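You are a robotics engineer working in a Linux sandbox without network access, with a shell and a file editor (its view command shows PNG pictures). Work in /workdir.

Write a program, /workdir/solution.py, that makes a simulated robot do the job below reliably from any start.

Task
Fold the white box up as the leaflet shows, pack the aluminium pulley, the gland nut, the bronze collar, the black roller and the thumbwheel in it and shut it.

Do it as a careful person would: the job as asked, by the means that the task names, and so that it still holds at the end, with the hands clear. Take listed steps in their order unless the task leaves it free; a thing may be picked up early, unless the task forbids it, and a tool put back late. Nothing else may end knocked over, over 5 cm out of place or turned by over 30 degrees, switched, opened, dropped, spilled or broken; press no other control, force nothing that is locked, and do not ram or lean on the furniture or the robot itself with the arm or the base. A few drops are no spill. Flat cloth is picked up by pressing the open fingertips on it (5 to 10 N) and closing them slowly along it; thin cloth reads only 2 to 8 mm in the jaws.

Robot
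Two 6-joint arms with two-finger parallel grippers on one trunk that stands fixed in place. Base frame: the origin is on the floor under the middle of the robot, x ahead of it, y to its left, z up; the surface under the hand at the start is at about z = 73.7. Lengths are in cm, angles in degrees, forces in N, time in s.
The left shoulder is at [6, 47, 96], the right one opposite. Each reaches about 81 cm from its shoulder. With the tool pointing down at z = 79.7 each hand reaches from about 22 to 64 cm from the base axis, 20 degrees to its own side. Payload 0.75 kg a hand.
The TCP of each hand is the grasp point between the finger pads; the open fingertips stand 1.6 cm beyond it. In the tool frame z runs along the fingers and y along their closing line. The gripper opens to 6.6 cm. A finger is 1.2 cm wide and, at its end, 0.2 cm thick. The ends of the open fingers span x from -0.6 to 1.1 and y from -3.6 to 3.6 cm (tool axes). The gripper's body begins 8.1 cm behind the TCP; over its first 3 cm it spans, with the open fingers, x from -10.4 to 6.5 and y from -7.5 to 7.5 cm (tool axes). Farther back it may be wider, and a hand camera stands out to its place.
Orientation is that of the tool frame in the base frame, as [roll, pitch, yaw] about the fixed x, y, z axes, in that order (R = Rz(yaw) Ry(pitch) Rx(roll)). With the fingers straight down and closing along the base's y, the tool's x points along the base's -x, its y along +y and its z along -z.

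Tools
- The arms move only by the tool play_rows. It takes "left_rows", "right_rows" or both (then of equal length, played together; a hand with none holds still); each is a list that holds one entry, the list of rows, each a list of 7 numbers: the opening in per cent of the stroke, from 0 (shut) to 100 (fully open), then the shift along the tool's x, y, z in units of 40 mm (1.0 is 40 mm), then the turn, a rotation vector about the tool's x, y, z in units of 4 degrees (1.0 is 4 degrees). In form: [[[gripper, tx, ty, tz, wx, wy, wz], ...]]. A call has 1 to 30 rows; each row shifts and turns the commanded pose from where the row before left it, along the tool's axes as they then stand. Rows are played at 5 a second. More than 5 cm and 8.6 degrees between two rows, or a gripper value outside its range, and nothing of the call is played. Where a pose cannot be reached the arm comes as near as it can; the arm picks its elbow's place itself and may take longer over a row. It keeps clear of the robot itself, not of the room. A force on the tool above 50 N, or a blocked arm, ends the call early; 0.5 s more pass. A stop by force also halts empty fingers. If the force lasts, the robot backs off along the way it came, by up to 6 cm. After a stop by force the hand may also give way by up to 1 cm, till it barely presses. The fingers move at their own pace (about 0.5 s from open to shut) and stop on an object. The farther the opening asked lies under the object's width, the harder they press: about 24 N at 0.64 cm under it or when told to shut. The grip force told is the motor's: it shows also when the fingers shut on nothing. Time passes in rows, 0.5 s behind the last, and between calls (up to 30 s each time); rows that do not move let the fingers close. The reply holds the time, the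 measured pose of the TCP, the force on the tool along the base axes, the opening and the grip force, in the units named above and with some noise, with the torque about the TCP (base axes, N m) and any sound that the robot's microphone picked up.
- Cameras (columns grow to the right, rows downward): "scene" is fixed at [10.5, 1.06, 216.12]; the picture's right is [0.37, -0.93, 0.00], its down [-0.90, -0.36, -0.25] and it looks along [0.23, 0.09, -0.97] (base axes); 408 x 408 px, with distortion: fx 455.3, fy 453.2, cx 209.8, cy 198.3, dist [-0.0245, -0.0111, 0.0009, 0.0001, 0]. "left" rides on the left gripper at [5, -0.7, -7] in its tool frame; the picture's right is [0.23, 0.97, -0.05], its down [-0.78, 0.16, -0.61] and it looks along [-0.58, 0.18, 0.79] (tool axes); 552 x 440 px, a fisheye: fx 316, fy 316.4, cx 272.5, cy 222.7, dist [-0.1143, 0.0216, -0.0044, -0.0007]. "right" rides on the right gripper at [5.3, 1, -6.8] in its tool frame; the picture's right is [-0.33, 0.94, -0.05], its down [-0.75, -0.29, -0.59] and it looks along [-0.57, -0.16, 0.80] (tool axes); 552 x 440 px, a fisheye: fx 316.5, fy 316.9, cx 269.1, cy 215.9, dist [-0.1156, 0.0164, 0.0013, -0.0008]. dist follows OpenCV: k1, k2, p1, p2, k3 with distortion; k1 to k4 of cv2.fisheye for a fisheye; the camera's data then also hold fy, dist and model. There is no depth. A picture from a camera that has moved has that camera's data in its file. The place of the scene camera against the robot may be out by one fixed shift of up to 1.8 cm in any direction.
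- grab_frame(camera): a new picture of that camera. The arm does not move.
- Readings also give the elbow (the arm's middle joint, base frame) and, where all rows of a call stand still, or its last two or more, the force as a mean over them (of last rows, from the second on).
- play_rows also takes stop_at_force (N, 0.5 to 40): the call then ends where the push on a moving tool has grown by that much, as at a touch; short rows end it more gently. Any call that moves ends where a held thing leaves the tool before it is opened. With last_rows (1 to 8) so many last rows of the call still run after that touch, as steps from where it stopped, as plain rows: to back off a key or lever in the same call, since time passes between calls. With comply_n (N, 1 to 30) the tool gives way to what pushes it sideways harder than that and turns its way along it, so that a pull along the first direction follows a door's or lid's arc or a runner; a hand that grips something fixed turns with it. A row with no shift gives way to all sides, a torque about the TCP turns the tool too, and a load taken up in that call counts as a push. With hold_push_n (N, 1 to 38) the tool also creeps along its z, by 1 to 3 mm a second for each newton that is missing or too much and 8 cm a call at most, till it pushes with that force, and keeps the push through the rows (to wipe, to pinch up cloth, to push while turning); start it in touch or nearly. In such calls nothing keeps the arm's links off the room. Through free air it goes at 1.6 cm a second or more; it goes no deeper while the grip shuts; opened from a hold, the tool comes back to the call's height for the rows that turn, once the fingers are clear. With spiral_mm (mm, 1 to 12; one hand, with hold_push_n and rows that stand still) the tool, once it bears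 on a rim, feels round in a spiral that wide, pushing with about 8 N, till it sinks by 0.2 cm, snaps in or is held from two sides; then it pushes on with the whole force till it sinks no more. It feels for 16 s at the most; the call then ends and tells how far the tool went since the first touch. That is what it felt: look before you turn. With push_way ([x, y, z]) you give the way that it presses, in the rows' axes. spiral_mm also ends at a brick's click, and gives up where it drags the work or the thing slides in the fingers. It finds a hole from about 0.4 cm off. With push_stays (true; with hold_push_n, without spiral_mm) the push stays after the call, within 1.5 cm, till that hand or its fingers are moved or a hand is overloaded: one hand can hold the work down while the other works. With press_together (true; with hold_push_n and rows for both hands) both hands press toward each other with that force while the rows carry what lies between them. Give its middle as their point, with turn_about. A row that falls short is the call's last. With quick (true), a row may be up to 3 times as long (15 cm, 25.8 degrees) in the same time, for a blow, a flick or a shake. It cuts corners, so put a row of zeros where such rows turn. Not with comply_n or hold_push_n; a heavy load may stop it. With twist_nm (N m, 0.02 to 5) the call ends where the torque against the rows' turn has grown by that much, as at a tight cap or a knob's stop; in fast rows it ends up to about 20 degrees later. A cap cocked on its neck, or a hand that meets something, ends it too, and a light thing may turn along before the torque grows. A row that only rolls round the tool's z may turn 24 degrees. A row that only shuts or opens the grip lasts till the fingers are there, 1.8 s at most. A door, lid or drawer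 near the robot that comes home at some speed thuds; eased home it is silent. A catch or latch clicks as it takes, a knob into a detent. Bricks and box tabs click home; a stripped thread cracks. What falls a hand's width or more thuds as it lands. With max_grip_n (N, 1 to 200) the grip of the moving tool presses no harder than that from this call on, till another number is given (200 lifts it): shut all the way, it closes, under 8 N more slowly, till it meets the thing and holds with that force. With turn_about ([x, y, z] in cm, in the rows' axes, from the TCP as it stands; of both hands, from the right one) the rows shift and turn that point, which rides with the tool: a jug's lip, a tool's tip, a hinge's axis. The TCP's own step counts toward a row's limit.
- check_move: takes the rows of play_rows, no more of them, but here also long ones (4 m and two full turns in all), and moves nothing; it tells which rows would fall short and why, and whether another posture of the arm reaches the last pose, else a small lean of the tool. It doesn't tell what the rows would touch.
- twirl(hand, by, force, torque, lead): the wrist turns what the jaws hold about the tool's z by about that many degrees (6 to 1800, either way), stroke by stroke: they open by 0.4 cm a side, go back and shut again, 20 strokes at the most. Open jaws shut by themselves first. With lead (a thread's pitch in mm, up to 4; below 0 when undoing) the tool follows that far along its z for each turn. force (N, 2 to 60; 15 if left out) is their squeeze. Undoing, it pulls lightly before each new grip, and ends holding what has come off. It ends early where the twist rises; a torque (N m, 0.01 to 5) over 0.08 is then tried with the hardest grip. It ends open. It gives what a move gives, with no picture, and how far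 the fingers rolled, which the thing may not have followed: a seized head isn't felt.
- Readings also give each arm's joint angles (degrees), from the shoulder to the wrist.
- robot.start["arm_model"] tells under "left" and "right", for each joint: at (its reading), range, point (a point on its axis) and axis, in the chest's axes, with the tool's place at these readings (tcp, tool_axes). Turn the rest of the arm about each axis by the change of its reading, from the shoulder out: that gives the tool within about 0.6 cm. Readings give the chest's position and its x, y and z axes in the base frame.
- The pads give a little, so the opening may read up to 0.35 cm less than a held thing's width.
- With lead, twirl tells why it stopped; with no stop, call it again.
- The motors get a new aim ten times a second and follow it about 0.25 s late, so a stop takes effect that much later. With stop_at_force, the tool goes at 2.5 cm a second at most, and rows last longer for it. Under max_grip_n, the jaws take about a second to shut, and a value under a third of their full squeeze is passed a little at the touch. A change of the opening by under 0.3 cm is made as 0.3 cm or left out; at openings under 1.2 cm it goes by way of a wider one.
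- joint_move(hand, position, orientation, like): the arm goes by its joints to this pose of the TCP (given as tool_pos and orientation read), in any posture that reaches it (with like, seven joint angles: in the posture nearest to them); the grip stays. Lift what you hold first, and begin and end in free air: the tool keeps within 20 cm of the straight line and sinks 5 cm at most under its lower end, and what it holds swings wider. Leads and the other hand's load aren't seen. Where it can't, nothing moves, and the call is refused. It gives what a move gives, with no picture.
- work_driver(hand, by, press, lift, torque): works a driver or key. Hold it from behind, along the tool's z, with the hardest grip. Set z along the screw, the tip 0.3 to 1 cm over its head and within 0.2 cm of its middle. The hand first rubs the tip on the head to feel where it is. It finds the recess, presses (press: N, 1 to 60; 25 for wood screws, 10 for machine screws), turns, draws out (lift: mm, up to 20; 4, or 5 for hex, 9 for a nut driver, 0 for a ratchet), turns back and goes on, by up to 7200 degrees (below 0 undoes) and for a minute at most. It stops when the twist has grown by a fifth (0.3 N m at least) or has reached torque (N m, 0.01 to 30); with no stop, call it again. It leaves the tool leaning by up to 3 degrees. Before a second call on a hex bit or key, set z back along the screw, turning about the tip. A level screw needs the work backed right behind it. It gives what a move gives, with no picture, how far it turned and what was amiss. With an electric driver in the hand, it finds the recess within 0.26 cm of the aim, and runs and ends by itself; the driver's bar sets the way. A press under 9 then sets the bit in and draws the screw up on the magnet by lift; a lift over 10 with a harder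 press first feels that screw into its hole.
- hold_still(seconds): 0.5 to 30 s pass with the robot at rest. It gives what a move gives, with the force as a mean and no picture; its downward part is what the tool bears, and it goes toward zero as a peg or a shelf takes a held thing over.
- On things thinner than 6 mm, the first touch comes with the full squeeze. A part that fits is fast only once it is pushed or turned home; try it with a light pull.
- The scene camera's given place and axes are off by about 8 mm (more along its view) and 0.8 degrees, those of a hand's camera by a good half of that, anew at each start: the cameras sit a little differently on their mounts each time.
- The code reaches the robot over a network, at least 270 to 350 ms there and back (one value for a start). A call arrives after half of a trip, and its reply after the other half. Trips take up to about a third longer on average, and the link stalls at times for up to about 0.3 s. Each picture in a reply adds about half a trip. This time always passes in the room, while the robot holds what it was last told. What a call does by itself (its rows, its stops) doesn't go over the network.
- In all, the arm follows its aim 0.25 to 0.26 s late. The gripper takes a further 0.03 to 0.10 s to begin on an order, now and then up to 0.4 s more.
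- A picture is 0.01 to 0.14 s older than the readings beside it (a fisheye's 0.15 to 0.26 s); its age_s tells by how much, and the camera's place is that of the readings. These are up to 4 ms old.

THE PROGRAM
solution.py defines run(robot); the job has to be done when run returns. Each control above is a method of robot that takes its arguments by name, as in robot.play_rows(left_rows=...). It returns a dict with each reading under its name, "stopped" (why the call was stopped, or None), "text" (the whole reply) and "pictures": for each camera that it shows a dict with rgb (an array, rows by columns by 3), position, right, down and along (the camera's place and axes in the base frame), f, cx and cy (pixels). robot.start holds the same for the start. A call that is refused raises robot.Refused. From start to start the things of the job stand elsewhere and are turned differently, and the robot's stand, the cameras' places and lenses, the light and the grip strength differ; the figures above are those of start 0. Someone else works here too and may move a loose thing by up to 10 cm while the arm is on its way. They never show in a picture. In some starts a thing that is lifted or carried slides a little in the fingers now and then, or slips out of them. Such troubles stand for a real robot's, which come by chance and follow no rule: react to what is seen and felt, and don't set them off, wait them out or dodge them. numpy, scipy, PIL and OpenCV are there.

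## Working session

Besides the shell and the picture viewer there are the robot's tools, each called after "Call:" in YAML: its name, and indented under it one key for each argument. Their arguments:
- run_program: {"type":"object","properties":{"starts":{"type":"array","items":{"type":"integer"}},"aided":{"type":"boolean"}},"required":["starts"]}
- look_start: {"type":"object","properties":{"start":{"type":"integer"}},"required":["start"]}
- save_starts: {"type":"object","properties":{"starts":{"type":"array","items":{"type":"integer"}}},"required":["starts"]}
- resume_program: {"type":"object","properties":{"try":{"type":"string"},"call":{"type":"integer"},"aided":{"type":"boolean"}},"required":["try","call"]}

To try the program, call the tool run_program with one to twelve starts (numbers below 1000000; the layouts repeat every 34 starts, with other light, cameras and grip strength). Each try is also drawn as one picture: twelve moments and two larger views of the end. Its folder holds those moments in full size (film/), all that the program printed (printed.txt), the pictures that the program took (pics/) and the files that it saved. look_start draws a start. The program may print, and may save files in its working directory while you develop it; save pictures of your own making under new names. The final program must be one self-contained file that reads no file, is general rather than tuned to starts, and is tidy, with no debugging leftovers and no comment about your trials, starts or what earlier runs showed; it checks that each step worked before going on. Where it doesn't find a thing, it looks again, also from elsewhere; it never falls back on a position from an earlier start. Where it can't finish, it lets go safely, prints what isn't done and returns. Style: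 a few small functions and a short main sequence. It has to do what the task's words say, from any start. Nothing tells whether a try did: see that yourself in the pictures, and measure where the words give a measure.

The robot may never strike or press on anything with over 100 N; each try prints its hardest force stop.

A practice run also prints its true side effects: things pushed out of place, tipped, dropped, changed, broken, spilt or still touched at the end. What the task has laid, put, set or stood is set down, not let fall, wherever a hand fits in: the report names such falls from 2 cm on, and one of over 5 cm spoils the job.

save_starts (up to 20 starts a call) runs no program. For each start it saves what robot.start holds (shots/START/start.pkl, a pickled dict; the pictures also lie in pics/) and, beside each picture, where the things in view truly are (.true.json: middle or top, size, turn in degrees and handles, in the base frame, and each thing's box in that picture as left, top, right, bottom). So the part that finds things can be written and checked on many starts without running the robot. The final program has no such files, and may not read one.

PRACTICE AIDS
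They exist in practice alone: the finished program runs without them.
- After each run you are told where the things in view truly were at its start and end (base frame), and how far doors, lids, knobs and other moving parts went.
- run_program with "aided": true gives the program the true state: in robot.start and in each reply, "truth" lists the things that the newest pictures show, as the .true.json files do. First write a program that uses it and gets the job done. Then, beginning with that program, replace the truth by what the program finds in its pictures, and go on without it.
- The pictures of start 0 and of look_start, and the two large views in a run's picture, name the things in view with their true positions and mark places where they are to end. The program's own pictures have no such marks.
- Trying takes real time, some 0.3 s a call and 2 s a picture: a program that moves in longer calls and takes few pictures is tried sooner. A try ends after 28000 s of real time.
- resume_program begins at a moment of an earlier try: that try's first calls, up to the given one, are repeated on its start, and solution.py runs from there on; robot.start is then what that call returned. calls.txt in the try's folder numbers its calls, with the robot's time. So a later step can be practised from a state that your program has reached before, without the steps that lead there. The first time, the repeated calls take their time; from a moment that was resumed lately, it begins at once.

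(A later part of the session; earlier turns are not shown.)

```bash
cd /workdir && cat src/4job.py src/5fold.py
```

```text
# Balls (middle in tool axes from the fingertips, radius) that cover the open gripper and its cameras.
HAND = np.array([(x, s * y, z, r) for x, y, z, r in [(0, 3.4, -0.5, 0.5), (-0.1, 3.8, -2, 0.9), (-0.3, 4.2, -4, 1.3),
                                                     (-0.5, 5.2, -8, 2.2), (0, 5.4, -11.2, 2.2)] for s in (1, -1)]
                + [(4.8, 0, -9.2, 1.8), (-8, 0, -11.8, 3), (-4, 0, -13.5, 3), (0, 0, -15, 4), (0, 0, -21.5, 4.5)])
# First views of the table: the fingertips' x and y, and how far the fingers lean ahead and inward.
SURVEY = [(28, 46, -3, 0), (42, 44, 15, 0), (40, 18, 28, 10), (33, 15, 6, 12), (29, 14, -8, 8)]


def balls(path):
    return np.concatenate([to['tip'] + HAND[:, :3] @ to['R'].T for to in path]), np.tile(HAND[:, 3], len(path))


def gap(these, those):
    """The least distance between two sets of balls."""
    return (cdist(these[0], those[0]) - np.reshape(these[1], (-1, 1)) - those[1]).min()


def leaning(way, tilt):
    return way * sind(tilt) - Z * cosd(tilt)


def outward(hand, point):
    return unit((point - SHOULDER[hand]) * [1, 1, 0])


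def nearer_hand(point):
    return 'left' if point[1] > 0 else 'right'


class Job:
    """The hands, and what their cameras have found of the box, the parts, the table and the leaflet."""

    def __init__(self, robot):
        self.robot, self.hands = robot, Hands(robot)
        self.camera = {hand: Camera(arm, self.picture(hand)) for hand, arm in self.hands.arm.items()}

    def picture(self, hand):
        return self.robot.grab_frame(camera=hand)['pictures'][hand]

    def snap(self, hand, to):
        self.hands.go(hand, to)
        self.hands.open(hand)
        return View(self.picture(hand))

    def room(self, hand, path):
        """What a path has left, in cm, from each of the arm's limits, from the leaflet and from the robot's stand."""
        points, radii = balls(path)
        stand = ((points - [17.8, 0, 84]) @ np.array([X, unit([0.15, 0, 1])]).T).max(axis=1)
        return [*self.hands.arm[hand].slack(path), (self.leaflet.gap(points) - radii).min(), (stand - radii).min()]

    def survey_views(self):
        views = {}
        for hand, s in SIDE.items():
            self.hands.park(OTHER[hand])
            views[hand] = [self.snap(hand, dict(tip=np.array([x, s * y, 106.0]), R=frame([sind(ahead), -s * sind(inward), -1], -X)))
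                           for x, y, ahead, inward in SURVEY]
            self.hands.park(hand)
        return views

    def close_poses(self, hand, count=6):
        """Poses that look at the blank from close by, with the arm's joints as different as they can be."""
        chance, arm, camera, poses = np.random.default_rng(0), self.hands.arm[hand], self.camera[hand], []
        for x, y, swing, tilt, roll in chance.uniform([-4, -5, -1, 5, -2.3], [4, 18, 1, 55, 2.3], (500, 5)):
            target = self.box.at([x, y, 0])
            way = turn(Z, swing) @ outward(hand, target)
            R = frame(leaning(way, tilt), -way) @ turn(Z, roll)
            to = dict(tip=target - R @ (28 * camera.aim + camera.mount.place), R=R)
            if to['tip'][2] > target[2] + 11 and min(self.room(hand, [to])) > 3 and self.leaflet.gap(to['tip'][None]) > 18:
                poses.append((arm.joints_for(**to), to))
        chosen = poses[:1]
        while len(chosen) < min(count, len(poses)):
            chosen.append(max(poses, key=lambda pose: min(np.linalg.norm(pose[0] - q) for q, _ in chosen)))
        return [to for _, to in sorted(chosen, key=lambda pose: pose[0][5])]

    def study(self, views):
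        for hand, own in views.items():
            if self.camera[hand].learn(own) < 0.7:
                raise Stuck(f'the {hand} camera does not show its fingers')
        return [self.camera[hand].read(view) for hand, own in views.items() for view in own]

    def survey(self):
        """Find everything on the table, and calibrate the arms against the flat blank."""
        taken, arms = self.survey_views(), self.hands.arm.values()
        views = self.study(taken)
        self.box = find_blank(views, 74)
        errors, share = calibrate(arms, views, self.box, np.zeros(22), (40, 30, 20, 12, 6, 3))
        if share < 0.8:
            raise Stuck('the flat box is not to be seen')
        self.leaflet = Leaflet(views, self.box)
        for hand in SIDE:
            taken[hand] = taken[hand] + [self.snap(hand, to) for to in self.close_poses(hand)]
            self.hands.park(hand)
        calibrate(arms, self.study(taken), self.box, errors, (30, 15, 8, 4, 3, 3))
        self.leaflet, self.table = Leaflet(views, self.box), find_table(views, self.box)
        self.ground = self.box.middle[2] - HALF_CARD
        self.parts = find_parts(views, [48, 0, self.ground], (30, 62), 0.2)

    def lookout(self, hand, target, height):
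        """The steepest view of a point from a height for which the hand has room."""
        camera, (tip, R) = self.camera[hand], self.hands.arm[OTHER[hand]].goal
        others = balls([dict(tip=tip, R=R)]), (self.box.points(), 0)

        def pose(tilt):
            R = frame(leaning(outward(hand, target), tilt), -X)
            sight = R @ camera.aim
            return dict(tip=target + sight * height / sight[2] - R @ camera.mount.place, R=R)
        return max(map(pose, range(0, 50, 5)),
                   key=lambda to: min(2, *self.room(hand, [to]), *[gap(balls([to]), other) - 4 for other in others]))

    def view_of(self, hand, target, height):
        return self.camera[hand].read(self.snap(hand, self.lookout(hand, target, height)))

    def view_of_box(self, hand):
        return self.view_of(hand, self.box.at([0, 12 if hand == self.box.lid_hand else -2, 0]), 38)

    def look(self, hoped=()):
        """Find the box again with both hands' cameras, and whether some folds have come out as hoped."""
        views = []
        for hand in SIDE:
            self.hands.park(OTHER[hand])
            views.append(self.view_of_box(hand))
            self.hands.park(hand)
        loose = [name for name in ('near side', 'far side', 'back wall', 'lid') if self.box.fold[name]]
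        guesses = [self.box.moved(self.box.place(), hoped)] + [self.box] * bool(hoped)
        self.box = max((track(views, self.leaflet, guess, loose, hoped) for guess in guesses), key=lambda fit: fit[1])[0]

    def glance(self, hand):
        """Find the box again while the other hand holds it."""
        before = self.box.middle
        self.box = track([self.view_of_box(hand)], self.leaflet, self.box)[0]
        if np.linalg.norm(self.box.middle - before) > 1.5:
            raise Stuck('the box has moved')

    def find_part(self, name):
        """Look at a part from close by; if it is not where it was, look over the whole table."""
        for _ in range(2):
            if name in self.parts:
                spot = self.parts.pop(name)
                self.hands.park(OTHER[nearer_hand(spot)])
                self.parts |= find_parts([self.view_of(nearer_hand(spot), spot, 27)], spot, (12, 12), 0.33)
                if name in self.parts:
                    return self.parts[name]
            views = [self.camera[hand].read(view) for hand, own in self.survey_views().items() for view in own]
            self.parts |= find_parts(views, [48, 0, self.ground], (30, 62), 0.2)
        raise Stuck(f'the {name} is not to be seen')


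def best_place(job, box, plan):
    """The nearest place for the box at which it and the paths of plan(box) have room, and how much they have."""
    shape = (box.points() - box.middle) @ box.axes()

    def room(place):
        trial = box.moved(place)
        points = trial.at(shape)
        return np.r_[np.ravel([job.room(*work) for work in plan(trial).items()]), job.leaflet.gap(points).min(),
                     points[:, 0].min() - 12, job.table.inside(trial.at([[-4, -6, 0], [-4, 8, 0]]))]

    def settle(first):
        def cramp(d):
            left = room(here + d * scale)
            return np.r_[np.minimum(left - 2.2, 0), 3 * np.minimum(left - 0.8, 0), 0.04 * d]
        place = here + least_squares(cramp, first, ftol=0.01, x_scale=5).x * scale
        return place, room(place).min()
    here, scale = box.place(), np.array([1, 1, 0.05])
    best = here, room(here).min()
    for first in ([0, 0, 0], [0, -10, 6], [0, 10, -6], [0, -10, -6], [0, 10, 6]):
        if best[1] < 0.9:
            found = settle(first)
            best = found if found[1] > best[1] + 0.3 else best
    DEV['room'] = room(best[0])  # dev
    return best


def toward_box(box, hand):
    return -Y if hand == box.lid_hand else Y


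def waypoint(box, point, z, x, grip=100, finger=0 * X, push=0 * X):
    """Puts the lowest corner of the fingertips, or of the pad on the side `finger`, at a point of the box."""
    A = box.axes()
    R = frame(A @ z, A @ x)
    corner = -0.49 * np.clip(R[2, 0] * 5, -1, 1) * R[:, 0] + np.sign(R[:, 1] @ A @ finger) * 0.033 * grip * R[:, 1]
    return dict(tip=box.at(point) - corner, R=R, grip=grip, push=A @ push)


def hold_path(box, hand, spot, force=30):
    """Down from above until the fingertips press on a spot of the blank; steeper and wider between upright walls."""
    walled = box.fold['front wall'] > 45 and spot[1] < 8
    distance = np.linalg.norm((box.at([*spot, 0]) - SHOULDER[hand])[:2])
    way, tilt = toward_box(box, hand), min(20 if walled else 38, np.interp(distance, [35, 62], [0, 38]))
    return [waypoint(box, [*spot, z], leaning(way, tilt), -way, grip=100 if walled else 50, push=-f * Z)
            for z, f in ((10, 0), (0.7, 0), (HALF_CARD, force))]


def slide_box(job, place):
    """Press on the floor, and on the lid while that lies flat, and draw the box over the table."""
    hands, box = job.hands, job.box
    spots = {box.front_hand: (0, -2.5)} | ({} if box.fold['lid'] + box.fold['back wall'] > 8 else {box.lid_hand: (0, 22)})
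    for hand, spot in spots.items():
        hands.run_path(hand, hold_path(box, hand, spot, 8))
    ways = {hand: [hold_path(box.moved(p), hand, spot, 8)[-1] for p in np.linspace(box.place(), place, 8)]
            for hand, spot in spots.items()}
    hands.play(ways, step=1)
    hands.play({hand: [dict(tip=ways[hand][-1]['tip'] - hands.error(hand) * [1, 1, 0])] for hand in spots}, step=0.3)
    job.box = box.moved(place)
    hands.let_go(*spots)


CREASE_MOMENT = 1.5


def at_rest(angle):
    """Where a crease comes to rest after it was folded this far."""
    return max(0.0, 0.59 * (angle - 11.5))


def against_holder(job, hand, path):
    """One hand follows a path while the other pushes back; the box goes where the holding hand goes."""
    holder = job.hands.arm[OTHER[hand]]
    before = holder.pose()[0]
    job.hands.play({hand: path, holder.hand: [dict(push=holder.push * Z - to['push'] * [0.8, 0.8, 0]) for to in path]})
    job.box.middle[:2] += (holder.pose()[0] - before)[:2]


class Arc:
    """The way of one fingertip round a crease that lies on the table."""

    def __init__(self, box, hand, name, along, reach, lean, tilt=0, depth=1.1, moment=None):
        self.box, self.hand, self.reach, self.lean, self.tilt, self.depth = box, hand, reach, lean, tilt, depth
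        _, crease, self.out, outline = PANELS[name]
        self.side = toward_box(box, hand) if self.out[0] else X
        self.hinge = np.array([*crease, 0]) + along * np.abs(self.side)
        self.moment = moment or CREASE_MOMENT * np.ptp(np.array(outline) @ self.side[:2])

    def radial(self, angle):
        return self.out * cosd(angle) + Z * sind(angle)

    def at(self, angle, beyond=0.0, up=0.0, push=0 * Z):
        z = -cosd(self.tilt) * self.radial(90 - self.lean) + sind(self.tilt) * self.side
        point = self.hinge + (self.reach + beyond) * self.radial(angle) + up * Z
        return waypoint(self.box, point, z, -self.side, finger=self.out, push=push)

    def behind(self, angle, force=0.0):
        """The fingertip on the panel's outer face, pushing it round."""
        return self.at(angle, np.interp(angle, [0, 50], [-0.3 - 0.2 * self.depth, -self.depth]), push=force * self.radial(angle + 90))

    def outline(self, angle):
        return [self.at(0, 1, 10), self.at(0, 1.3)] + [self.behind(a) for a in np.linspace(0, angle, 4)[1:]]


def lift_edge(job, arc, force, top):
    """Press a pad against a flat panel's edge and carry the edge up until the crease has taken a set."""
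    out, lift = arc.out, 0.8 * arc.moment / arc.reach
    against_holder(job, arc.hand, [
        arc.at(0, 0.9, 3), arc.at(0, 0.9, 0.3), arc.at(0, 0.8, -0.12, -4 * Z),
        arc.at(0, 0.3, -0.12, -4 * Z - 2 * out), arc.at(0, 0, -0.12, -4 * Z - force * out)])
    against_holder(job, arc.hand, [
        arc.at(a, 0, -0.1, lift * min(a / 10, 1) * arc.radial(a + 90) - force * arc.radial(a))
        for a in np.linspace(0, top, 10)] + [arc.at(top, 0.2), arc.at(top, 1.3), arc.at(top / 2, 1.3)])


def push_round(job, hand, pose, angles, force):
    """Follow pose(angle, force) through the angles, adding force wherever the fingertip lags."""
    arm, most = job.hands.arm[hand], 2 * force + 12
    for i, (a, b) in enumerate(zip(angles + angles[-1:] * 4, angles[1:] + angles[-1:] * 4)):
        against_holder(job, hand, [pose(t, force) for t in np.linspace(a, b, int((b - a) / 8) + 2)[1:]])
        way = pose(b, 1)['push']
        lag = (pose(b, 0)['tip'] - arm.pose()[0]) @ way
        if i >= len(angles) - 2 and lag < 0.3:
            break
        force = np.clip(force + 0.9 * lag / arm.give(way), 0, most)
    return force


def fold_over(job, arc, angle):
    """Get under a raised edge and fold the panel over by an angle."""
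    low, rest = 15 / arc.reach, at_rest(angle)
    job.hands.play({arc.hand: [arc.at(low, 1.3), arc.behind(low)]})
    angles = [*np.linspace(low, 0.85 * angle, 5), angle]
    force = push_round(job, arc.hand, arc.behind, angles, arc.moment / (arc.reach - arc.depth))
    back = rest - 60 / arc.reach
    against_holder(job, arc.hand, [arc.behind(a, force * max(0, a - rest) / (angle - rest))
                                   for a in np.linspace(angle, back, 9)] + [arc.at(back, 1.5), arc.at(back, 1.5, 4)])


def side_arc(box, name):
    return Arc(box, box.front_hand, name, along=-3, reach=5.12, lean=12, tilt=32 if name == 'far side' else 16)


def side_path(box, name):
    return side_arc(box, name).outline(162)


def raise_side(job, name, attempt):
    arc = side_arc(job.box, name)
    if job.box.fold[name] < 12:
        lift_edge(job, arc, 18 + 2.5 * attempt, 42)
    fold_over(job, arc, 162)


def on_panel(box, name, point, z, x, grip, fold):
    """A waypoint, given in the flat blank's axes, that rides on a panel."""
    p, z, x = box.at(box.folded(name, np.array(point) + np.array([0 * X, z, x]), **fold))
    return dict(tip=p, R=frame(z - p, x - p), grip=grip, push=0 * Z)


def roll_path(at, first, top, rest, pause):
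    """Shut the fingers on a panel, roll it round its crease, keep it there a while and let it go at rest."""
    path = [at(first, 0) | dict(pause=0.6)] + [at(a, 0) for a in np.linspace(first, top, 12)[1:]]
    path += [at(top, 0) | dict(pause=pause)] + [at(a, 0) for a in np.linspace(top, rest, 6)[1:]]
    return path + [at(rest, 50) | dict(pause=0.4), at(rest, 50, 6.5)]


def ear_path(box, name):
    side, (x, _), out, _ = PANELS[name]
    s, now = np.sign(x), box.fold[name]

    def at(angle, grip, up=0.0):
        return on_panel(box, name, (13.5 + up) * s * X + 11.6 * out, -s * X, s * out, grip, {name: angle, side: 88.5})
    first = max(now, 0)
    bent = first + 0.6 * (now - first)
    take = [to | dict(R=at(first, 0)['R']) for to in (at(bent, 100, 7), at(bent, 100), at((bent + first) / 2, 60))]
    return take + roll_path(at, first, 163, 86, 0)


def front_arcs(box):
    return Arc(box, box.front_hand, 'wall top', 0, 5.6, 20), Arc(box, box.front_hand, 'front wall', 0, 10.4, 35, depth=2.8)


def roll_pose(box, angle, force, grip=100):
    """The inner finger on the inner wall, which stands at an angle to the table."""
    front = np.interp(angle, [20, 122, 140, 170, 230, 270], [0, 88, 90, 88, 88, 90])
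    way = angle + np.interp(angle, [60, 120, 150, 180, 230], [-10, -10, 10, 10, 0])
    fold = {'front wall': front, 'wall top': min(0.85 * (angle - front), 90)}
    fold['inner wall'] = angle - sum(fold.values())
    spot = np.interp(angle, [120, 170, 230, 270], [-16.7, -17.5, -17.5, -18.4])
    point, lean = box.folded('inner wall', np.array([0, spot, -0.2]), **fold), np.interp(angle, [110, 200], [35, 0])
    return waypoint(box, point, leaning(Y, lean), -X, grip, finger=Y, push=force * (Y * sind(way) + Z * cosd(way)))


def front_path(box, _):
    top, wall = front_arcs(box)
    return top.outline(50) + wall.outline(90) + [roll_pose(box, a, 0) for a in (45, 120, 180, 270)]


def close_front(job, name, attempt):
    """Stand the front wall up, roll the inner wall over the ears and squeeze the two till the tabs are in their slots."""
    hands, box, hand = job.hands, job.box, job.box.front_hand
    top, wall = front_arcs(box)
    if box.fold[name] < 25:
        lift_edge(job, top, 18 + 2 * attempt, 50)
        fold_over(job, wall, 90)
    first, away = roll_pose(box, 45, 0), box.axes() @ -Y
    hands.play({hand: [dict(first, tip=first['tip'] + 3.5 * away + 8 * Z), dict(first, tip=first['tip'] + 3.5 * away), first]})
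    push_round(job, hand, functools.partial(roll_pose, box), [45, 120], 4)
    force = push_round(job, hand, functools.partial(roll_pose, box), [120, 150, 180, 205, 230], 6)
    against_holder(job, hand, [roll_pose(box, a, force * f, g) for a, f, g in np.linspace([230, 1, 75], [255, 0.5, 45], 6)])
    hands.play({hand: [roll_pose(box, 270, 0, 15) | dict(grip=g) for g in (45, 30, 15, 0)]}, wait=4)
    for force in (8, 16, 24, 0):
        if hands.arm[hand].width > 1.2 or force == 0:
            against_holder(job, hand, [roll_pose(box, 270, force, 15) | dict(grip=0)])
    hands.move(hand, grip=60, wait=3)
    hands.let_go(hand)


def flap_pose(box, wall, lid, flap, grip=0, back=0.0, inside=0.0):
    return on_panel(box, 'flap', [0, 30.4 + back, inside], -Y, -X, grip, {'back wall': wall, 'lid': lid, 'flap': flap})


def lid_arc(box):
    return Arc(box, box.lid_hand, 'lid', 0, 19.54, 25, depth=2.4, moment=8)


def lid_path(box, _):
    """Get under the raised edge, lift the lid, take it by the flap and pull the back wall up with it."""
    arc = lid_arc(box)
    path = [arc.at(0, 1, 10), arc.at(2, 1.3)] + [arc.behind(a) for a in np.linspace(2, 65, 9)]
    path += [flap_pose(box, 0, 65, 0, g, inside=0.031 * g) for g in (100, 80, 60, 40, 20)]
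    path += [flap_pose(box, 0, 65, 0) | dict(pause=0.6)]
    up = [flap_pose(box, b, np.interp(b, [0, 70], [65, 16]), 0) for b in np.linspace(0, 86, 9)]
    path += [to | dict(push=-7 * to['R'][:, 2]) for to in up]
    path += [path[-1] | dict(pause=4)] + [flap_pose(box, b, 18, 0) for b in (70, 54)]
    return path + [flap_pose(box, 54, 18, 0, 70) | dict(pause=0.6), flap_pose(box, 54, 18, 0, 70, 6)]


def raise_lid(job, name, attempt):
    if job.box.fold['back wall'] + job.box.fold['lid'] < 6:
        lift_edge(job, lid_arc(job.box), 9 + 1.5 * attempt, 35)
    job.hands.follow(job.box.lid_hand, lid_path(job.box, name)[1:])


def wing_path(box, name):
    out, now = PANELS[name][2], max(box.fold[name], 0)

    def at(angle, grip, up=0.0):
        return on_panel(box, name, 13 * out + (25.3 + up) * Y, -Y * cosd(27) - out * sind(27), -out, grip, {name: angle})
    wide = 100 if now < 45 else 60
    return [at(now, wide, 6), at(now, wide)] + roll_path(at, now, 158, 88, 5)


def flap_path(box, name):
    """The lid is dipped toward the end of the roll, to give the wrist room."""
    wall, lid, now, rest = box.fold['back wall'], box.fold['lid'], max(box.fold[name], 0), 73

    def at(angle, grip, back=0.0):
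        return flap_pose(box, np.interp(angle, [rest, 130], [wall, 10]), np.interp(angle, [rest, 130], [lid, 8]), angle, grip, back)
    return [at(now, 100, 7), at(now, 100)] + roll_path(at, now, 130, rest, 6)


def wrench_pose(box, lid, force=0.0):
    """The lower finger on the back wall, the upper one on the lid, which is folded by an angle."""
    low = np.array([0, 8.3, 4.0])
    way, out = -Y * sind(lid) + Z * cosd(lid), Y * cosd(lid) + Z * sind(lid)
    start = np.array([0, 8.15, 5.11]) + 0.15 * out - low
    across = unit(start + way * (np.sqrt(6.6 ** 2 - (start @ out) ** 2) - start @ way))
    return waypoint(box, low + 3.3 * across, np.cross(X, across), -X, push=-force * out)


def front_pose(box, y, z, force=0.0):
    """The leading corners of both fingertips at a place before the box."""
    return waypoint(box, [0, y - 0.49, z - 0.85], leaning(Y, 60), -Y, push=force * Y)


def tuck_pose(box, lid, flap, force=0.0):
    _, y, z = box.folded('flap', np.array([0, 30.8, -0.15]), **{'back wall': 90, 'lid': lid, 'flap': flap})
    return front_pose(box, y, z, force)


def stop_path(box, _):
    return [front_pose(box, -12, 12), front_pose(box, -11, 4.3), front_pose(box, -8.3, 4.3)]


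def sweep_path(box, _):
    """In under the lid from behind, which stands it and the back wall up, and on round the lid's crease."""
    path = [waypoint(box, [0, y, z], -Y * cosd(a) - Z * sind(a), -X, g) for y, z, a, g in
            ((33, 18, 25, 0), (33, 7.5, 12, 0), (20, 8, 12, 0), (14, 8.5, 16, 0), (11, 8, 20, 40), (9.5, 7, 22, 100))]
    return path + [wrench_pose(box, 35, 3), wrench_pose(box, 90)]


def shut_lid(job, name, _):
    hands, box = job.hands, job.box
    back, front = box.lid_hand, box.front_hand
    hands.follow(back, sweep_path(box, name)[:-1])
    force = push_round(job, back, functools.partial(wrench_pose, box), [35, 50, 64], 4)
    hands.play({front: [front_pose(box, -12, 4.3), front_pose(box, -12, 9), tuck_pose(box, 64, 50)]})
    for lid, flap, push in ((64, 75, 0), (64, 95, 3), (64, 112, 6), (71, 106, 5), (78, 99, 4), (78, 99, 4)):
        hands.play({back: [wrench_pose(box, lid, force)], front: [tuck_pose(box, lid, flap, push)]}, step=0.5)
    hands.play({back: [wrench_pose(box, 83, force + 2)]})
    hands.play({front: [front_pose(box, -11, 7)]})
    hands.play({back: [wrench_pose(box, 90, force), wrench_pose(box, 90, 10)]}, wait=20)
    hands.let_go(back)


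# A step of the leaflet. The hand at the lid's end (or else the front's) goes to the start of path(box, panel) and does
# work(job, panel, attempt), or just follows the path, while the other one has followed hold(box, hand). The folds should
# come to rest as in result; the step is done when those of its panels add up to least.
Step = namedtuple('Step', 'panels at_lid hold path work result least')


def pressing(x, y):
    return functools.partial(hold_path, spot=(x, y))


FRONT = ('front wall', 'wall top', 'inner wall')
FOLDS = [
    *[Step([f'{end} side'], False, pressing(x, -2.5), side_path, raise_side,
           {f'{end} side': 90, f'{end} front ear': -40, f'{end} back ear': -40}, 80) for end, x in (('far', -5), ('near', 5))],
    *[Step([ear], 'back' in ear, pressing(0, -16 if 'back' in ear else 16), ear_path, None, {ear: 82}, 55)
      for ear in ('near front ear', 'near back ear', 'far back ear', 'far front ear')],
    Step(FRONT, False, pressing(0, 4), front_path, close_front, dict.fromkeys(FRONT, 90), 240),
    Step(['back wall', 'lid'], True, pressing(0, -2.5), lid_path, raise_lid, {'back wall': 30, 'lid': 20}, 30),
    *[Step([wing], True, pressing(0, -2.5), wing_path, None, {wing: 90}, 78) for wing in ('far wing', 'near wing')],
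    Step(['flap'], True, pressing(0, -2.5), flap_path, None, {'flap': 75}, 55),
]
SHUT = Step(['back wall', 'lid'], True, stop_path, sweep_path, shut_lid, {'back wall': 89, 'lid': 92}, 172)


def worker(step, box):
    return box.lid_hand if step.at_lid else box.front_hand


def step_paths(step, box):
    hand = worker(step, box)
    return {hand: step.path(box, step.panels[0]), OTHER[hand]: step.hold(box, OTHER[hand])[1:]}
```

```bash
cd /workdir && cat src/6pack.py dev/devlog.py tmp/p.py tmp/p6.py; cat last.sh show.sh rec.py mk.sh
```

```text
PACKING_TILT = 18


def grasp_pose(spot, heading, tilt, height=0.0):
    """Fingers on both sides of a part at a spot, leaning toward a heading."""
    way = X * cosd(heading) + Y * sind(heading)
    return dict(tip=spot + (height + 0.35 + 0.49 * sind(tilt)) * Z + 0.8 * sind(tilt) * way, R=frame(leaning(way, tilt), -way))


def heading_of(way):
    return np.degrees(np.arctan2(way[1], way[0]))


def best_heading(job, hand, name, spot, tilt):
    """The heading at which the open hand has room round a part at a spot on the table, or None."""
    others = [(job.box.points(), 0.5)] + [([at + Z], PARTS[other][0] + 0.3) for other, at in job.parts.items() if other != name]

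    def room(heading):
        path = [grasp_pose(spot, heading, tilt, height) for height in (0, 4, 9)]
        return min(1.5, *job.room(hand, path), *[gap(balls(path), other) for other in others])
    heading = max(heading_of(outward(hand, spot)) + np.array(sorted(range(-90, 91, 15), key=abs)), key=room)
    return heading if room(heading) > 0.2 else None


def carry_path(job, source, target, tilt):
    """Up from one grasp (spot and heading), just over whatever of the box lies between, and down to another."""
    line, points = np.linspace(np.r_[source], np.r_[target], 8), job.box.points()
    top = points[cdist(points[:, :2], line[:, :2]).min(axis=1) < 9, 2].max(initial=job.ground) + 3
    return ([grasp_pose(*source, tilt)] + [grasp_pose(p[:3], p[3], tilt, top - p[2]) for p in line]
            + [grasp_pose(*target, tilt, 1.5), grasp_pose(*target, tilt)])


def move_part(job, hand, name, path):
    hands, arm = job.hands, job.hands.arm[hand]
    first, last = (to | dict(tip=to['tip'] + 9 * Z, grip=100) for to in (path[0], path[-1]))
    hands.run_path(hand, [first, path[0] | dict(grip=100, pause=0), path[0] | dict(grip=0, pause=0.8)])
    if not -0.6 < arm.width - 2 * PARTS[name][0] < 1.3:
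        raise Stuck(f'the {name} is not well between the fingers')
    hands.follow(hand, path[1:-1] + [path[-1] | dict(grip=0, pause=0.4)], step=2.5)
    hands.move(hand, grip=min(100, (arm.width + 1.1) / 0.066), wait=4)
    hands.move(hand, tip=last['tip'])


def work_area(job, plans):
    """The ground that the box and the low parts of the hands will sweep in some plans, each with its folds."""
    box, points = job.box, []
    for plan, result in plans:
        place = best_place(job, box, plan)[0]
        points += [box.moved(p).points() for p in np.linspace(box.place(), place, 3)]
        middles, radii = balls(sum(plan(box.moved(place)).values(), []))
        points.append(middles[middles[:, 2] - radii < job.ground + 3])
        box = box.moved(place, result)
    return Area(np.concatenate(points))


def set_aside(job, name, area):
    """Put a part down within easy reach and well clear of an area."""
    spot = job.find_part(name)
    hand, spots = nearer_hand(spot), level(job.ground, GRID[::4, ::4]).reshape(-1, 3)
    apart = cdist(spots, [SHOULDER[hand] * [1, 1, 0.77]] + [at for other, at in job.parts.items() if other != name])
    spots = spots[(job.table.inside(spots) > 4.5) & (job.leaflet.gap(spots) > 7) & (apart.min(axis=1) > 7.5)
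                  & (apart[:, 0] < 61) & (spots[:, 0] > 27)]
    spots = spots[np.argsort(np.maximum(area.inside(spots), -12) + 0.05 * np.linalg.norm(spots - spot, axis=1))]
    for tilt in (PACKING_TILT, 5, 30, 42):
        heading = best_heading(job, hand, name, spot, tilt)
        for target in spots[:40 * (heading is not None)]:
            end = best_heading(job, hand, name, target, tilt)
            if end is not None and min(job.room(hand, path := carry_path(job, (spot, heading), (target, end), tilt))) > 0.2:
                move_part(job, hand, name, path)
                job.parts[name] = target
                return job.hands.park(hand)
    raise Stuck(f'the {name} cannot be taken where it lies')


def make_room(job, plans, movable=PARTS):
    """Set parts aside and slide the box till the first of the plans can be carried out."""
    for _ in range(4):
        area, margin = work_area(job, plans[:1]), 4.5 + 0.2 * np.ptp(job.box.points()[:, 2])
        in_way = [name for name in movable if name in job.parts and area.inside([job.parts[name]]) > -margin]
        for name in in_way:
            persist(job, set_aside, name, work_area(job, plans))
        place = best_place(job, job.box, plans[0][0])[0]
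        if np.all(place == job.box.place()):
            return
        slide_box(job, place)
        job.look()


def persist(job, action, *details):
    """Try an action again, from parked hands, when it gets stuck."""
    for left in (3, 2, 1, 0):
        try:
            return action(job, *details)
        except Stuck as trouble:
            log('   STUCK', trouble)  # dev
            if not left:
                raise
            job.hands.retreat()
            job.look()


def seat(box, hand, name):
    return box.at([*PARTS[name][3], HALF_CARD]), heading_of(box.axes() @ toward_box(box, hand))


def packing_paths(box):
    return {hand: [grasp_pose(*seat(box, hand, name), PACKING_TILT, height) for name in PARTS
                   for height in (0, 19 if hand == box.lid_hand else 10)] for hand in SIDE}


def pack(job, name):
    spot = job.find_part(name)
    if best_heading(job, nearer_hand(spot), name, spot, PACKING_TILT) is None:
        set_aside(job, name, Area(job.box.points()))
        spot = job.find_part(name)
    hand = nearer_hand(spot)
    heading = best_heading(job, hand, name, spot, PACKING_TILT)
    if heading is None:
        raise Stuck(f'the {name} cannot be taken where it lies')
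    path = carry_path(job, (spot, heading), seat(job.box, hand, name), PACKING_TILT)
    move_part(job, hand, name, path)
    job.hands.play({hand: [path[-3]]})
    job.hands.park(hand)
    job.look()


def plan_of(step):
    return functools.partial(step_paths, step), step.result


def fold(job, step, attempt):
    hands, hand, name = job.hands, worker(step, job.box), step.panels[0]
    hands.run_path(OTHER[hand], step.hold(job.box, OTHER[hand]))
    job.glance(hand)
    hands.go(hand, step.path(job.box, name)[0])
    if step.work:
        step.work(job, name, attempt)
    else:
        hands.follow(hand, step.path(job.box, name))
    hands.park(hand)
    hands.let_go(OTHER[hand])


def carry_out(job, step, later=(), movable=PARTS):
    """Do a step of the leaflet, look at what came of it, and do it again if need be."""
    for attempt in range(5):
        try:
            make_room(job, [plan_of(s) for s in (step, *later)], movable)
            fold(job, step, attempt)
        except Stuck as trouble:
            log('   STUCK', trouble)  # dev
            job.hands.retreat()
        job.look(step.result)
        if sum(job.box.fold[name] for name in step.panels) >= step.least:
            return
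    raise Stuck(f'the {step.panels[-1]} does not stay folded')


def run(robot):
    job = Job(robot)
    try:
        job.survey()
        for i, step in enumerate(FOLDS):
            carry_out(job, step, FOLDS[i + 1:] + [SHUT])
        persist(job, make_room, [(packing_paths, {}), plan_of(SHUT)])
        for name in PARTS:
            persist(job, pack, name)
        carry_out(job, SHUT, movable=())
    except Stuck as trouble:
        job.hands.retreat()
        print(f'Not done: {trouble}.')

import pickle
np.set_printoptions(precision=2, suppress=True, linewidth=220)
SHORT = {'left side': 'Ls', 'right side': 'Rs', 'left front ear': 'Lfe', 'right front ear': 'Rfe', 'left back ear': 'Lbe', 'right back ear': 'Rbe', 'front wall': 'F', 'wall top': 'T', 'inner wall': 'I', 'back wall': 'B', 'lid': 'Lid', 'left lid wing': 'Lw', 'right lid wing': 'Rw', 'lid flap': 'Fl'}
TRUTH = {}
NCALL = [0]
def log(*a):
    with open('log.txt', 'a') as f: print(*a, file=f)
DEV = {}
PIV = {'Ls': (-10.15, 0), 'Rs': (10.15, 0), 'F': (0, -8.15), 'B': (0, 8.15)}
def truth(reply):
    P, yaws, b = [], [], None
    for t in reply.get('truth') or []:
        n = t['name']
        if n == 'white box': b = t; P.append((0, 0, *t['centre'][:2])); yaws.append(t['yaw'])
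        elif n[10:] in SHORT:
            k = SHORT[n[10:]]; TRUTH[k] = t['now']
            if k in PIV: P.append((*PIV[k], *t['pivot'][:2]))
            if k == 'Lid' and abs(TRUTH.get('B', 0)) < 2: P.append((0, 13.26, *t['pivot'][:2]))
            if k == 'Fl' and abs(TRUTH.get('B', 0)) + abs(TRUTH.get('Lid', 0)) < 2: P.append((0, 28.58, *t['pivot'][:2]))
        elif 'white' not in n: DEV[n] = t
    if b:
        P = np.array(P); u = (P[:, 0] + 1j * P[:, 1]) * np.exp(1j * np.radians(b['yaw'])); v = P[:, 2] + 1j * P[:, 3]
        d = np.angle(np.sum(np.conj(u - u.mean()) * (v - v.mean())) + 33); c = v.mean() - u.mean() * np.exp(1j * d)
        TRUTH['box'] = (round(float(c.real), 1), round(float(c.imag), 1), b['centre'][2], round(float(b['yaw'] + np.degrees(d)), 1), b['tilt'])
    return ' '.join(f'{k}={v}' if k == 'box' else f'{k}={round(v)}' for k, v in TRUTH.items() )
LAST = ['']
ORIGIN = np.zeros(3)
def vec(v, d=2): return '[' + ' '.join(f'{x:.{d}f}' for x in v) + ']'
def dev_reply(H, r):
    DEV['H'] = H
    extra = [l[:130] for l in r['text'].split('\n') if not l.startswith(('left_', 'right_', 'chest', 'time_s', 'left joints', 'right joints'))]
    extra += [f'{k}={r[k]}' for k in r if k not in ('text','truth','stopped','pictures','time_s','arm_model') and not k.startswith(('left', 'right', 'chest'))]
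    t = truth(r); parts = []
    for h, a in H.arm.items():
        p = a.pose()[0]
        if np.linalg.norm(p - getattr(a, 'shown', 0)) > 0.15:
            parts.append(f"{h[0]}{vec((p-DEV['box'].middle)@DEV['box'].axes() if 'box' in DEV else p,1)} e{vec(p-a.goal[0])} F{vec(a.force,0)} w{a.width:.1f}"); a.shown = p; a.shown_goal = a.goal
    if not DEV.get('quiet') or extra or r['stopped']: log(f"{r['time_s']:.0f}", *parts, ' '.join(w for w in t.replace(', ', ',').split() if w not in LAST[0].replace(', ', ',').split()), r['stopped'] or '', *extra); LAST[0] = t
    with open('rec.pkl', 'ab') as f:
        pickle.dump(dict(t=r['time_s'], truth=dict(TRUTH), **{h: dict(q=a.q, cmd=a.command, aim=a.aim, lean=a.lean.copy(), push=a.push, pose=a.pose(), goal=a.goal, F=a.force, M=r[h + '_wrist_torque'], w=a.width, gf=r[h + '_grip_force']) for h, a in H.arm.items()}), f)
import pickle,sys,time,glob,os
os.chdir('/workdir')
for f in sorted(glob.glob('src/[1-9]*.py'))+['dev/devlog.py']: exec(compile(open(f).read(),f,'exec'))
def log(*a): print(*a)
STARTS=[1,7,9,10,13,14,17,23,29,30,31,33]
def load(s):
    st,T,D=pickle.load(open(f'runs/041_start{s}/views.pkl','rb'))
    cams={h:Camera(Arm(h,st),st['pictures'][h]) for h in SIDE}; V=[]
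    for h,kind,pic,q in D:
        v=View(pic); v.kind=kind; v.hand=h; v.qr=q; V.append(v)
    for h,c in cams.items(): c.share=c.learn([v for v in V if v.hand==h and v.kind=='survey'])
    for v in V: cams[v.hand].read(v); v.q=v.q+0.41*(v.qr-v.q)
    return cams,V,T
def grey(a,lo=-1,hi=1): return np.clip((a-lo)/(hi-lo)*255,0,255).astype(np.uint8)
def sheet(ims,n,name='tmp/v.png'):
    ims=list(ims); ims+=[ims[0]*0]*(-len(ims)%n); im=np.vstack([np.hstack(ims[i:i+n]) for i in range(0,len(ims),n)])
    cv2.imwrite(name,im[...,::-1] if im.ndim==3 else im)
def loadcal(s):
    cams,V,T=load(s); box,C=pickle.load(open(f'tmp/cal{s}.pkl','rb'))
    for c,e in zip(cams.values(),C.reshape(2,-1)): c.arm.adjust(e)
    for v in V: v.camera.locate(v)
    return cams,V,T,box
def truepos(T,box,n):
    b=T['white box']; return box.middle+turn(Z,box.yaw-np.radians(b['yaw']))@(np.array(T[n]['centre'])-b['centre'])

def fake(s):
    name=f'tmp/lay{s}.pkl'
    if not os.path.exists(name):
        cams,V,T,box=loadcal(s); S=[v for v in V if v.kind=='survey']; g=box.middle[2]-.15
        pickle.dump(dict(box=box,leaflet=Leaflet(S,box),table=find_table(S,box),ground=g,parts=find_parts(S,[48,0,g],(30,62),.2)),open(name,'wb'))
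    job=Job.__new__(Job); job.__dict__.update(pickle.load(open(name,'rb')))
    class R: start=pickle.load(open(f'shots/{s}/start.pkl','rb'))
    job.hands=Hands(R); job.camera={h:Camera(a,R.start['pictures'][h]) for h,a in job.hands.arm.items()}
    return job
LIM=[a+b for a in('w:','h:') for b in 'reach q1 q2 q3 q4 q5 q6 leaf stand'.split()]+['boxleaf','boxstand','tab','tab']
exec(open('/workdir/tmp/p.py').read())
for s in map(int,sys.argv[1:]) if sys.argv[1:] else STARTS:
    job=fake(s); box=job.box; t=time.time(); o=[]
    for step in FOLDS+[SHUT]:
        place,room=best_place(job,box,functools.partial(step_paths,step))
        o.append(''.join(w[0] for w in step.panels[0].split())+(vec(place*[1,1,57.3],0) if np.any(place!=box.place()) else '')+(f' {room:.1f}!'+','.join(LIM[i] for i in np.argsort(DEV['room'])[:3] if DEV['room'][i]<.9) if room<.8 else ''))
        box=box.moved(place,step.result)
    print(s,vec(job.box.place()*[1,1,57.3],0),f'{time.time()-t:.0f}s',' | '.join(o))
#!/bin/bash
# newest run folder of a start
ls -d /workdir/runs/*_start$1 | tail -1
#!/bin/bash
# show.sh START FROM_PATTERN
sed -n "/${2:-.}/,\$p" $(/workdir/last.sh $1)/log.txt | grep -v ' 2[67]\.[0-9]\] e' | cut -c1-190
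import pickle,numpy as np,sys,subprocess
d=sys.argv[1]
d=subprocess.getoutput(f'/workdir/last.sh {d}') if d.isdigit() else '/workdir/runs/'+d
t0,t1=float(sys.argv[2]),float(sys.argv[3]); keys=sys.argv[4:]
f=open(d+'/rec.pkl','rb'); R=[]
while True:
    try: R.append(pickle.load(f))
    except EOFError: break
v=lambda a,n=1:'['+' '.join(f'{x:.{n}f}' for x in a)+']'
for r in R:
    if t0<r['t']<t1:
        b=r['truth'].get('box',(0,0,0,0)); c,s=np.cos(np.radians(b[3])),np.sin(np.radians(b[3])); A=np.array([[c,-s,0],[s,c,0],[0,0,1]])
        print(f"{r['t']:.0f}",*[h[0]+v((r[h]['pose'][0]-b[:3])@A)+'e'+v((r[h]['pose'][0]-r[h]['goal'][0])@A)+'p'+v(r[h]['push']@A,0)+f"w{r[h]['w']:.1f}" for h in('left','right') if abs(r[h]['pose'][0][1])<44],v(b[:4]),*[f"{k}={r['truth'].get(k,0):.0f}" for k in keys])
#!/bin/bash
cd /workdir; cat dev/arm.py dev/box.py dev/devlog.py dev/x0.py "$@" > solution.py && rm -f tmp/log.txt tmp/rec.pkl && python dev/dry.py
```

```bash
cd /workdir && cat dev/dry.py; cat dev/e23.py; ls runs/041_start10 | head; head -5 runs/041_start10/calls.txt; du -sh runs; df -h . | tail -1
```

```text
import runpy,pickle,numpy as np,os,sys
from scipy.spatial.transform import Rotation as Rot
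G=runpy.run_path('/workdir/solution.py'); globals().update({k:G[k] for k in('chain','solve_joints','TIP','rotmat')})
class Dry:
    class Refused(Exception): pass
    def __init__(s):
        s.start=pickle.load(open('/workdir/shots/10/start.pkl','rb')); s.q={h:np.radians(np.delete(s.start[h+'_joint angles'],2)) for h in('left','right')}; s.t=0; s.rows=0
    def rep(s):
        r=dict(s.start); r['time_s']=s.t
        for h,q in s.q.items():
            if 'H' in G['DEV'] and s.rows: q=G['DEV']['H'].arm[h].aim
            p,R=chain(h,q)[2:]; r[h+'_tool_pos']=p-R@TIP; r[h+'_orientation']=Rot.from_matrix(R).as_euler('xyz',degrees=True); r[h+'_joint angles']=np.degrees(np.insert(q,2,0))
        return r
    def joint_move(s,hand,position,orientation,like):
        R=Rot.from_euler('xyz',orientation,degrees=True).as_matrix(); s.q[hand]=solve_joints(hand,position+R@TIP,R); return s.rep()
    def play_rows(s,**k):
        for h in s.q:
            for row in k.get(h+'_rows',[[]])[0]:
                p,R=chain(h,s.q[h])[2:]; R1=R@rotmat(np.radians(row[4:])*4); q=solve_joints(h,p-R@TIP+R@row[1:4]*4+R1@TIP,R1)
                if np.abs(q-s.q[h]).max()>0.5: print('jump',s.t,h,np.degrees(s.q[h]).round(),np.degrees(q).round())
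                s.q[h]=q
        s.t+=1; s.rows=1; r=s.rep(); s.rows=0; return r
    def grab_frame(s,camera): return s.start
    def check_move(s,**k): return s.rep()
    def hold_still(s,seconds): return s.rep()
import json; G['DEV'].update({t['name']:t for t in json.load(open('/workdir/shots/10/pics/000_scene.true.json'))['things']})
G['TRUTH'].update({k:10 for k in G['SHORT'].values()},box=(43.3,2.2,73.2,0,0)); G['DEV']['dry']=1; os.chdir('/workdir/tmp'); d=Dry(); G['run'](d); print('ok',d.t)
SURVEY = [(28, 46, -3, 0), (42, 44, 15, 0), (40, 18, 28, 10), (29, 14, -8, 8), (33, 15, 6, 12)]
def lookout(hand, x, y, ahead, inward):
    s = SIDE[hand]
    return dict(tip=np.array([x, s * y, 106.0]), R=frame([sind(ahead), -s * sind(inward), -1], -X))
def close_views(job, hand, n=8):
    rng, arm, box, found = np.random.default_rng(0), job.hands.arm[hand], job.box, []
    while len(found) < 60:
        target = box.at([rng.uniform(-5, 5), rng.uniform(-8, 22), 0])
        way = turn(Z, rng.uniform(-1, 1)) @ unit((target - SHOULDER[hand]) * [1, 1, 0])
        tilt = rng.uniform(5, 55)
        R = frame(way * sind(tilt) - Z * cosd(tilt), -way) @ turn(Z, rng.uniform(-2.3, 2.3))
        to = dict(tip=target - rng.uniform(15, 22) * R[:, 2], R=R)
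        if slack(job, box, {hand: [to]})[17:].min() > 3:
            found.append((arm.joints_for(**to), to))
    chosen = [found[0]]
    while len(chosen) < n:
        chosen.append(max(found, key=lambda a: min(np.linalg.norm(a[0] - b[0]) for b in chosen)))
    return [to for q, to in sorted(chosen, key=lambda a: a[0][5])]
def main(robot):
    H = Hands(robot); DEV['quiet'] = 1
    T = {}
    def note(r):
        for t in r.get('truth') or []: T[t['name']] = t
    note(robot.start); data = []
    def shoot(h, to, kind):
        H.go(h, to); r = robot.grab_frame(camera=h); note(r)
        data.append((h, kind, r['pictures'][h], H.arm[h].q.copy()))
    for h in SIDE: H.go(h, lookout(h, *SURVEY[0]))
    note(robot.grab_frame(camera='scene'))
    class J: pass
    job = J(); job.hands = H; b = T.get('white box', dict(centre=[33, -18, 73], yaw=0)); job.box = Box(b['centre'], np.radians(b['yaw']))
    job.leaflet = Plane([48, 0, 73], [-0.9, 0, 0.42]); job.table = Plane([0, 0, 73], [1, 0, 0])
    for h in SIDE:
        for v in SURVEY: shoot(h, lookout(h, *v), 'survey')
        for to in close_views(job, h): shoot(h, to, 'close')
        shoot(h, lookout(h, *SURVEY[-1]), 'again')
        H.go(h, lookout(h, *SURVEY[0]))
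        shoot(h, lookout(h, *SURVEY[-1]), 'again')
        H.go(h, lookout(h, *SURVEY[0]))
    log('time', H.reply['time_s'])
    pickle.dump((robot.start, T, data), open('views.pkl', 'wb'))
calls.txt
film
film.png
log.txt
pics
printed.txt
rec.pkl
solution.py
views.pkl
1 1.8 s joint_move
2 3.8 s joint_move
3 4.1 s grab_frame
4 5.3 s joint_move
5 5.6 s grab_frame
765M	runs
/dev/vda        252G  2.4G   79G   3% /
```

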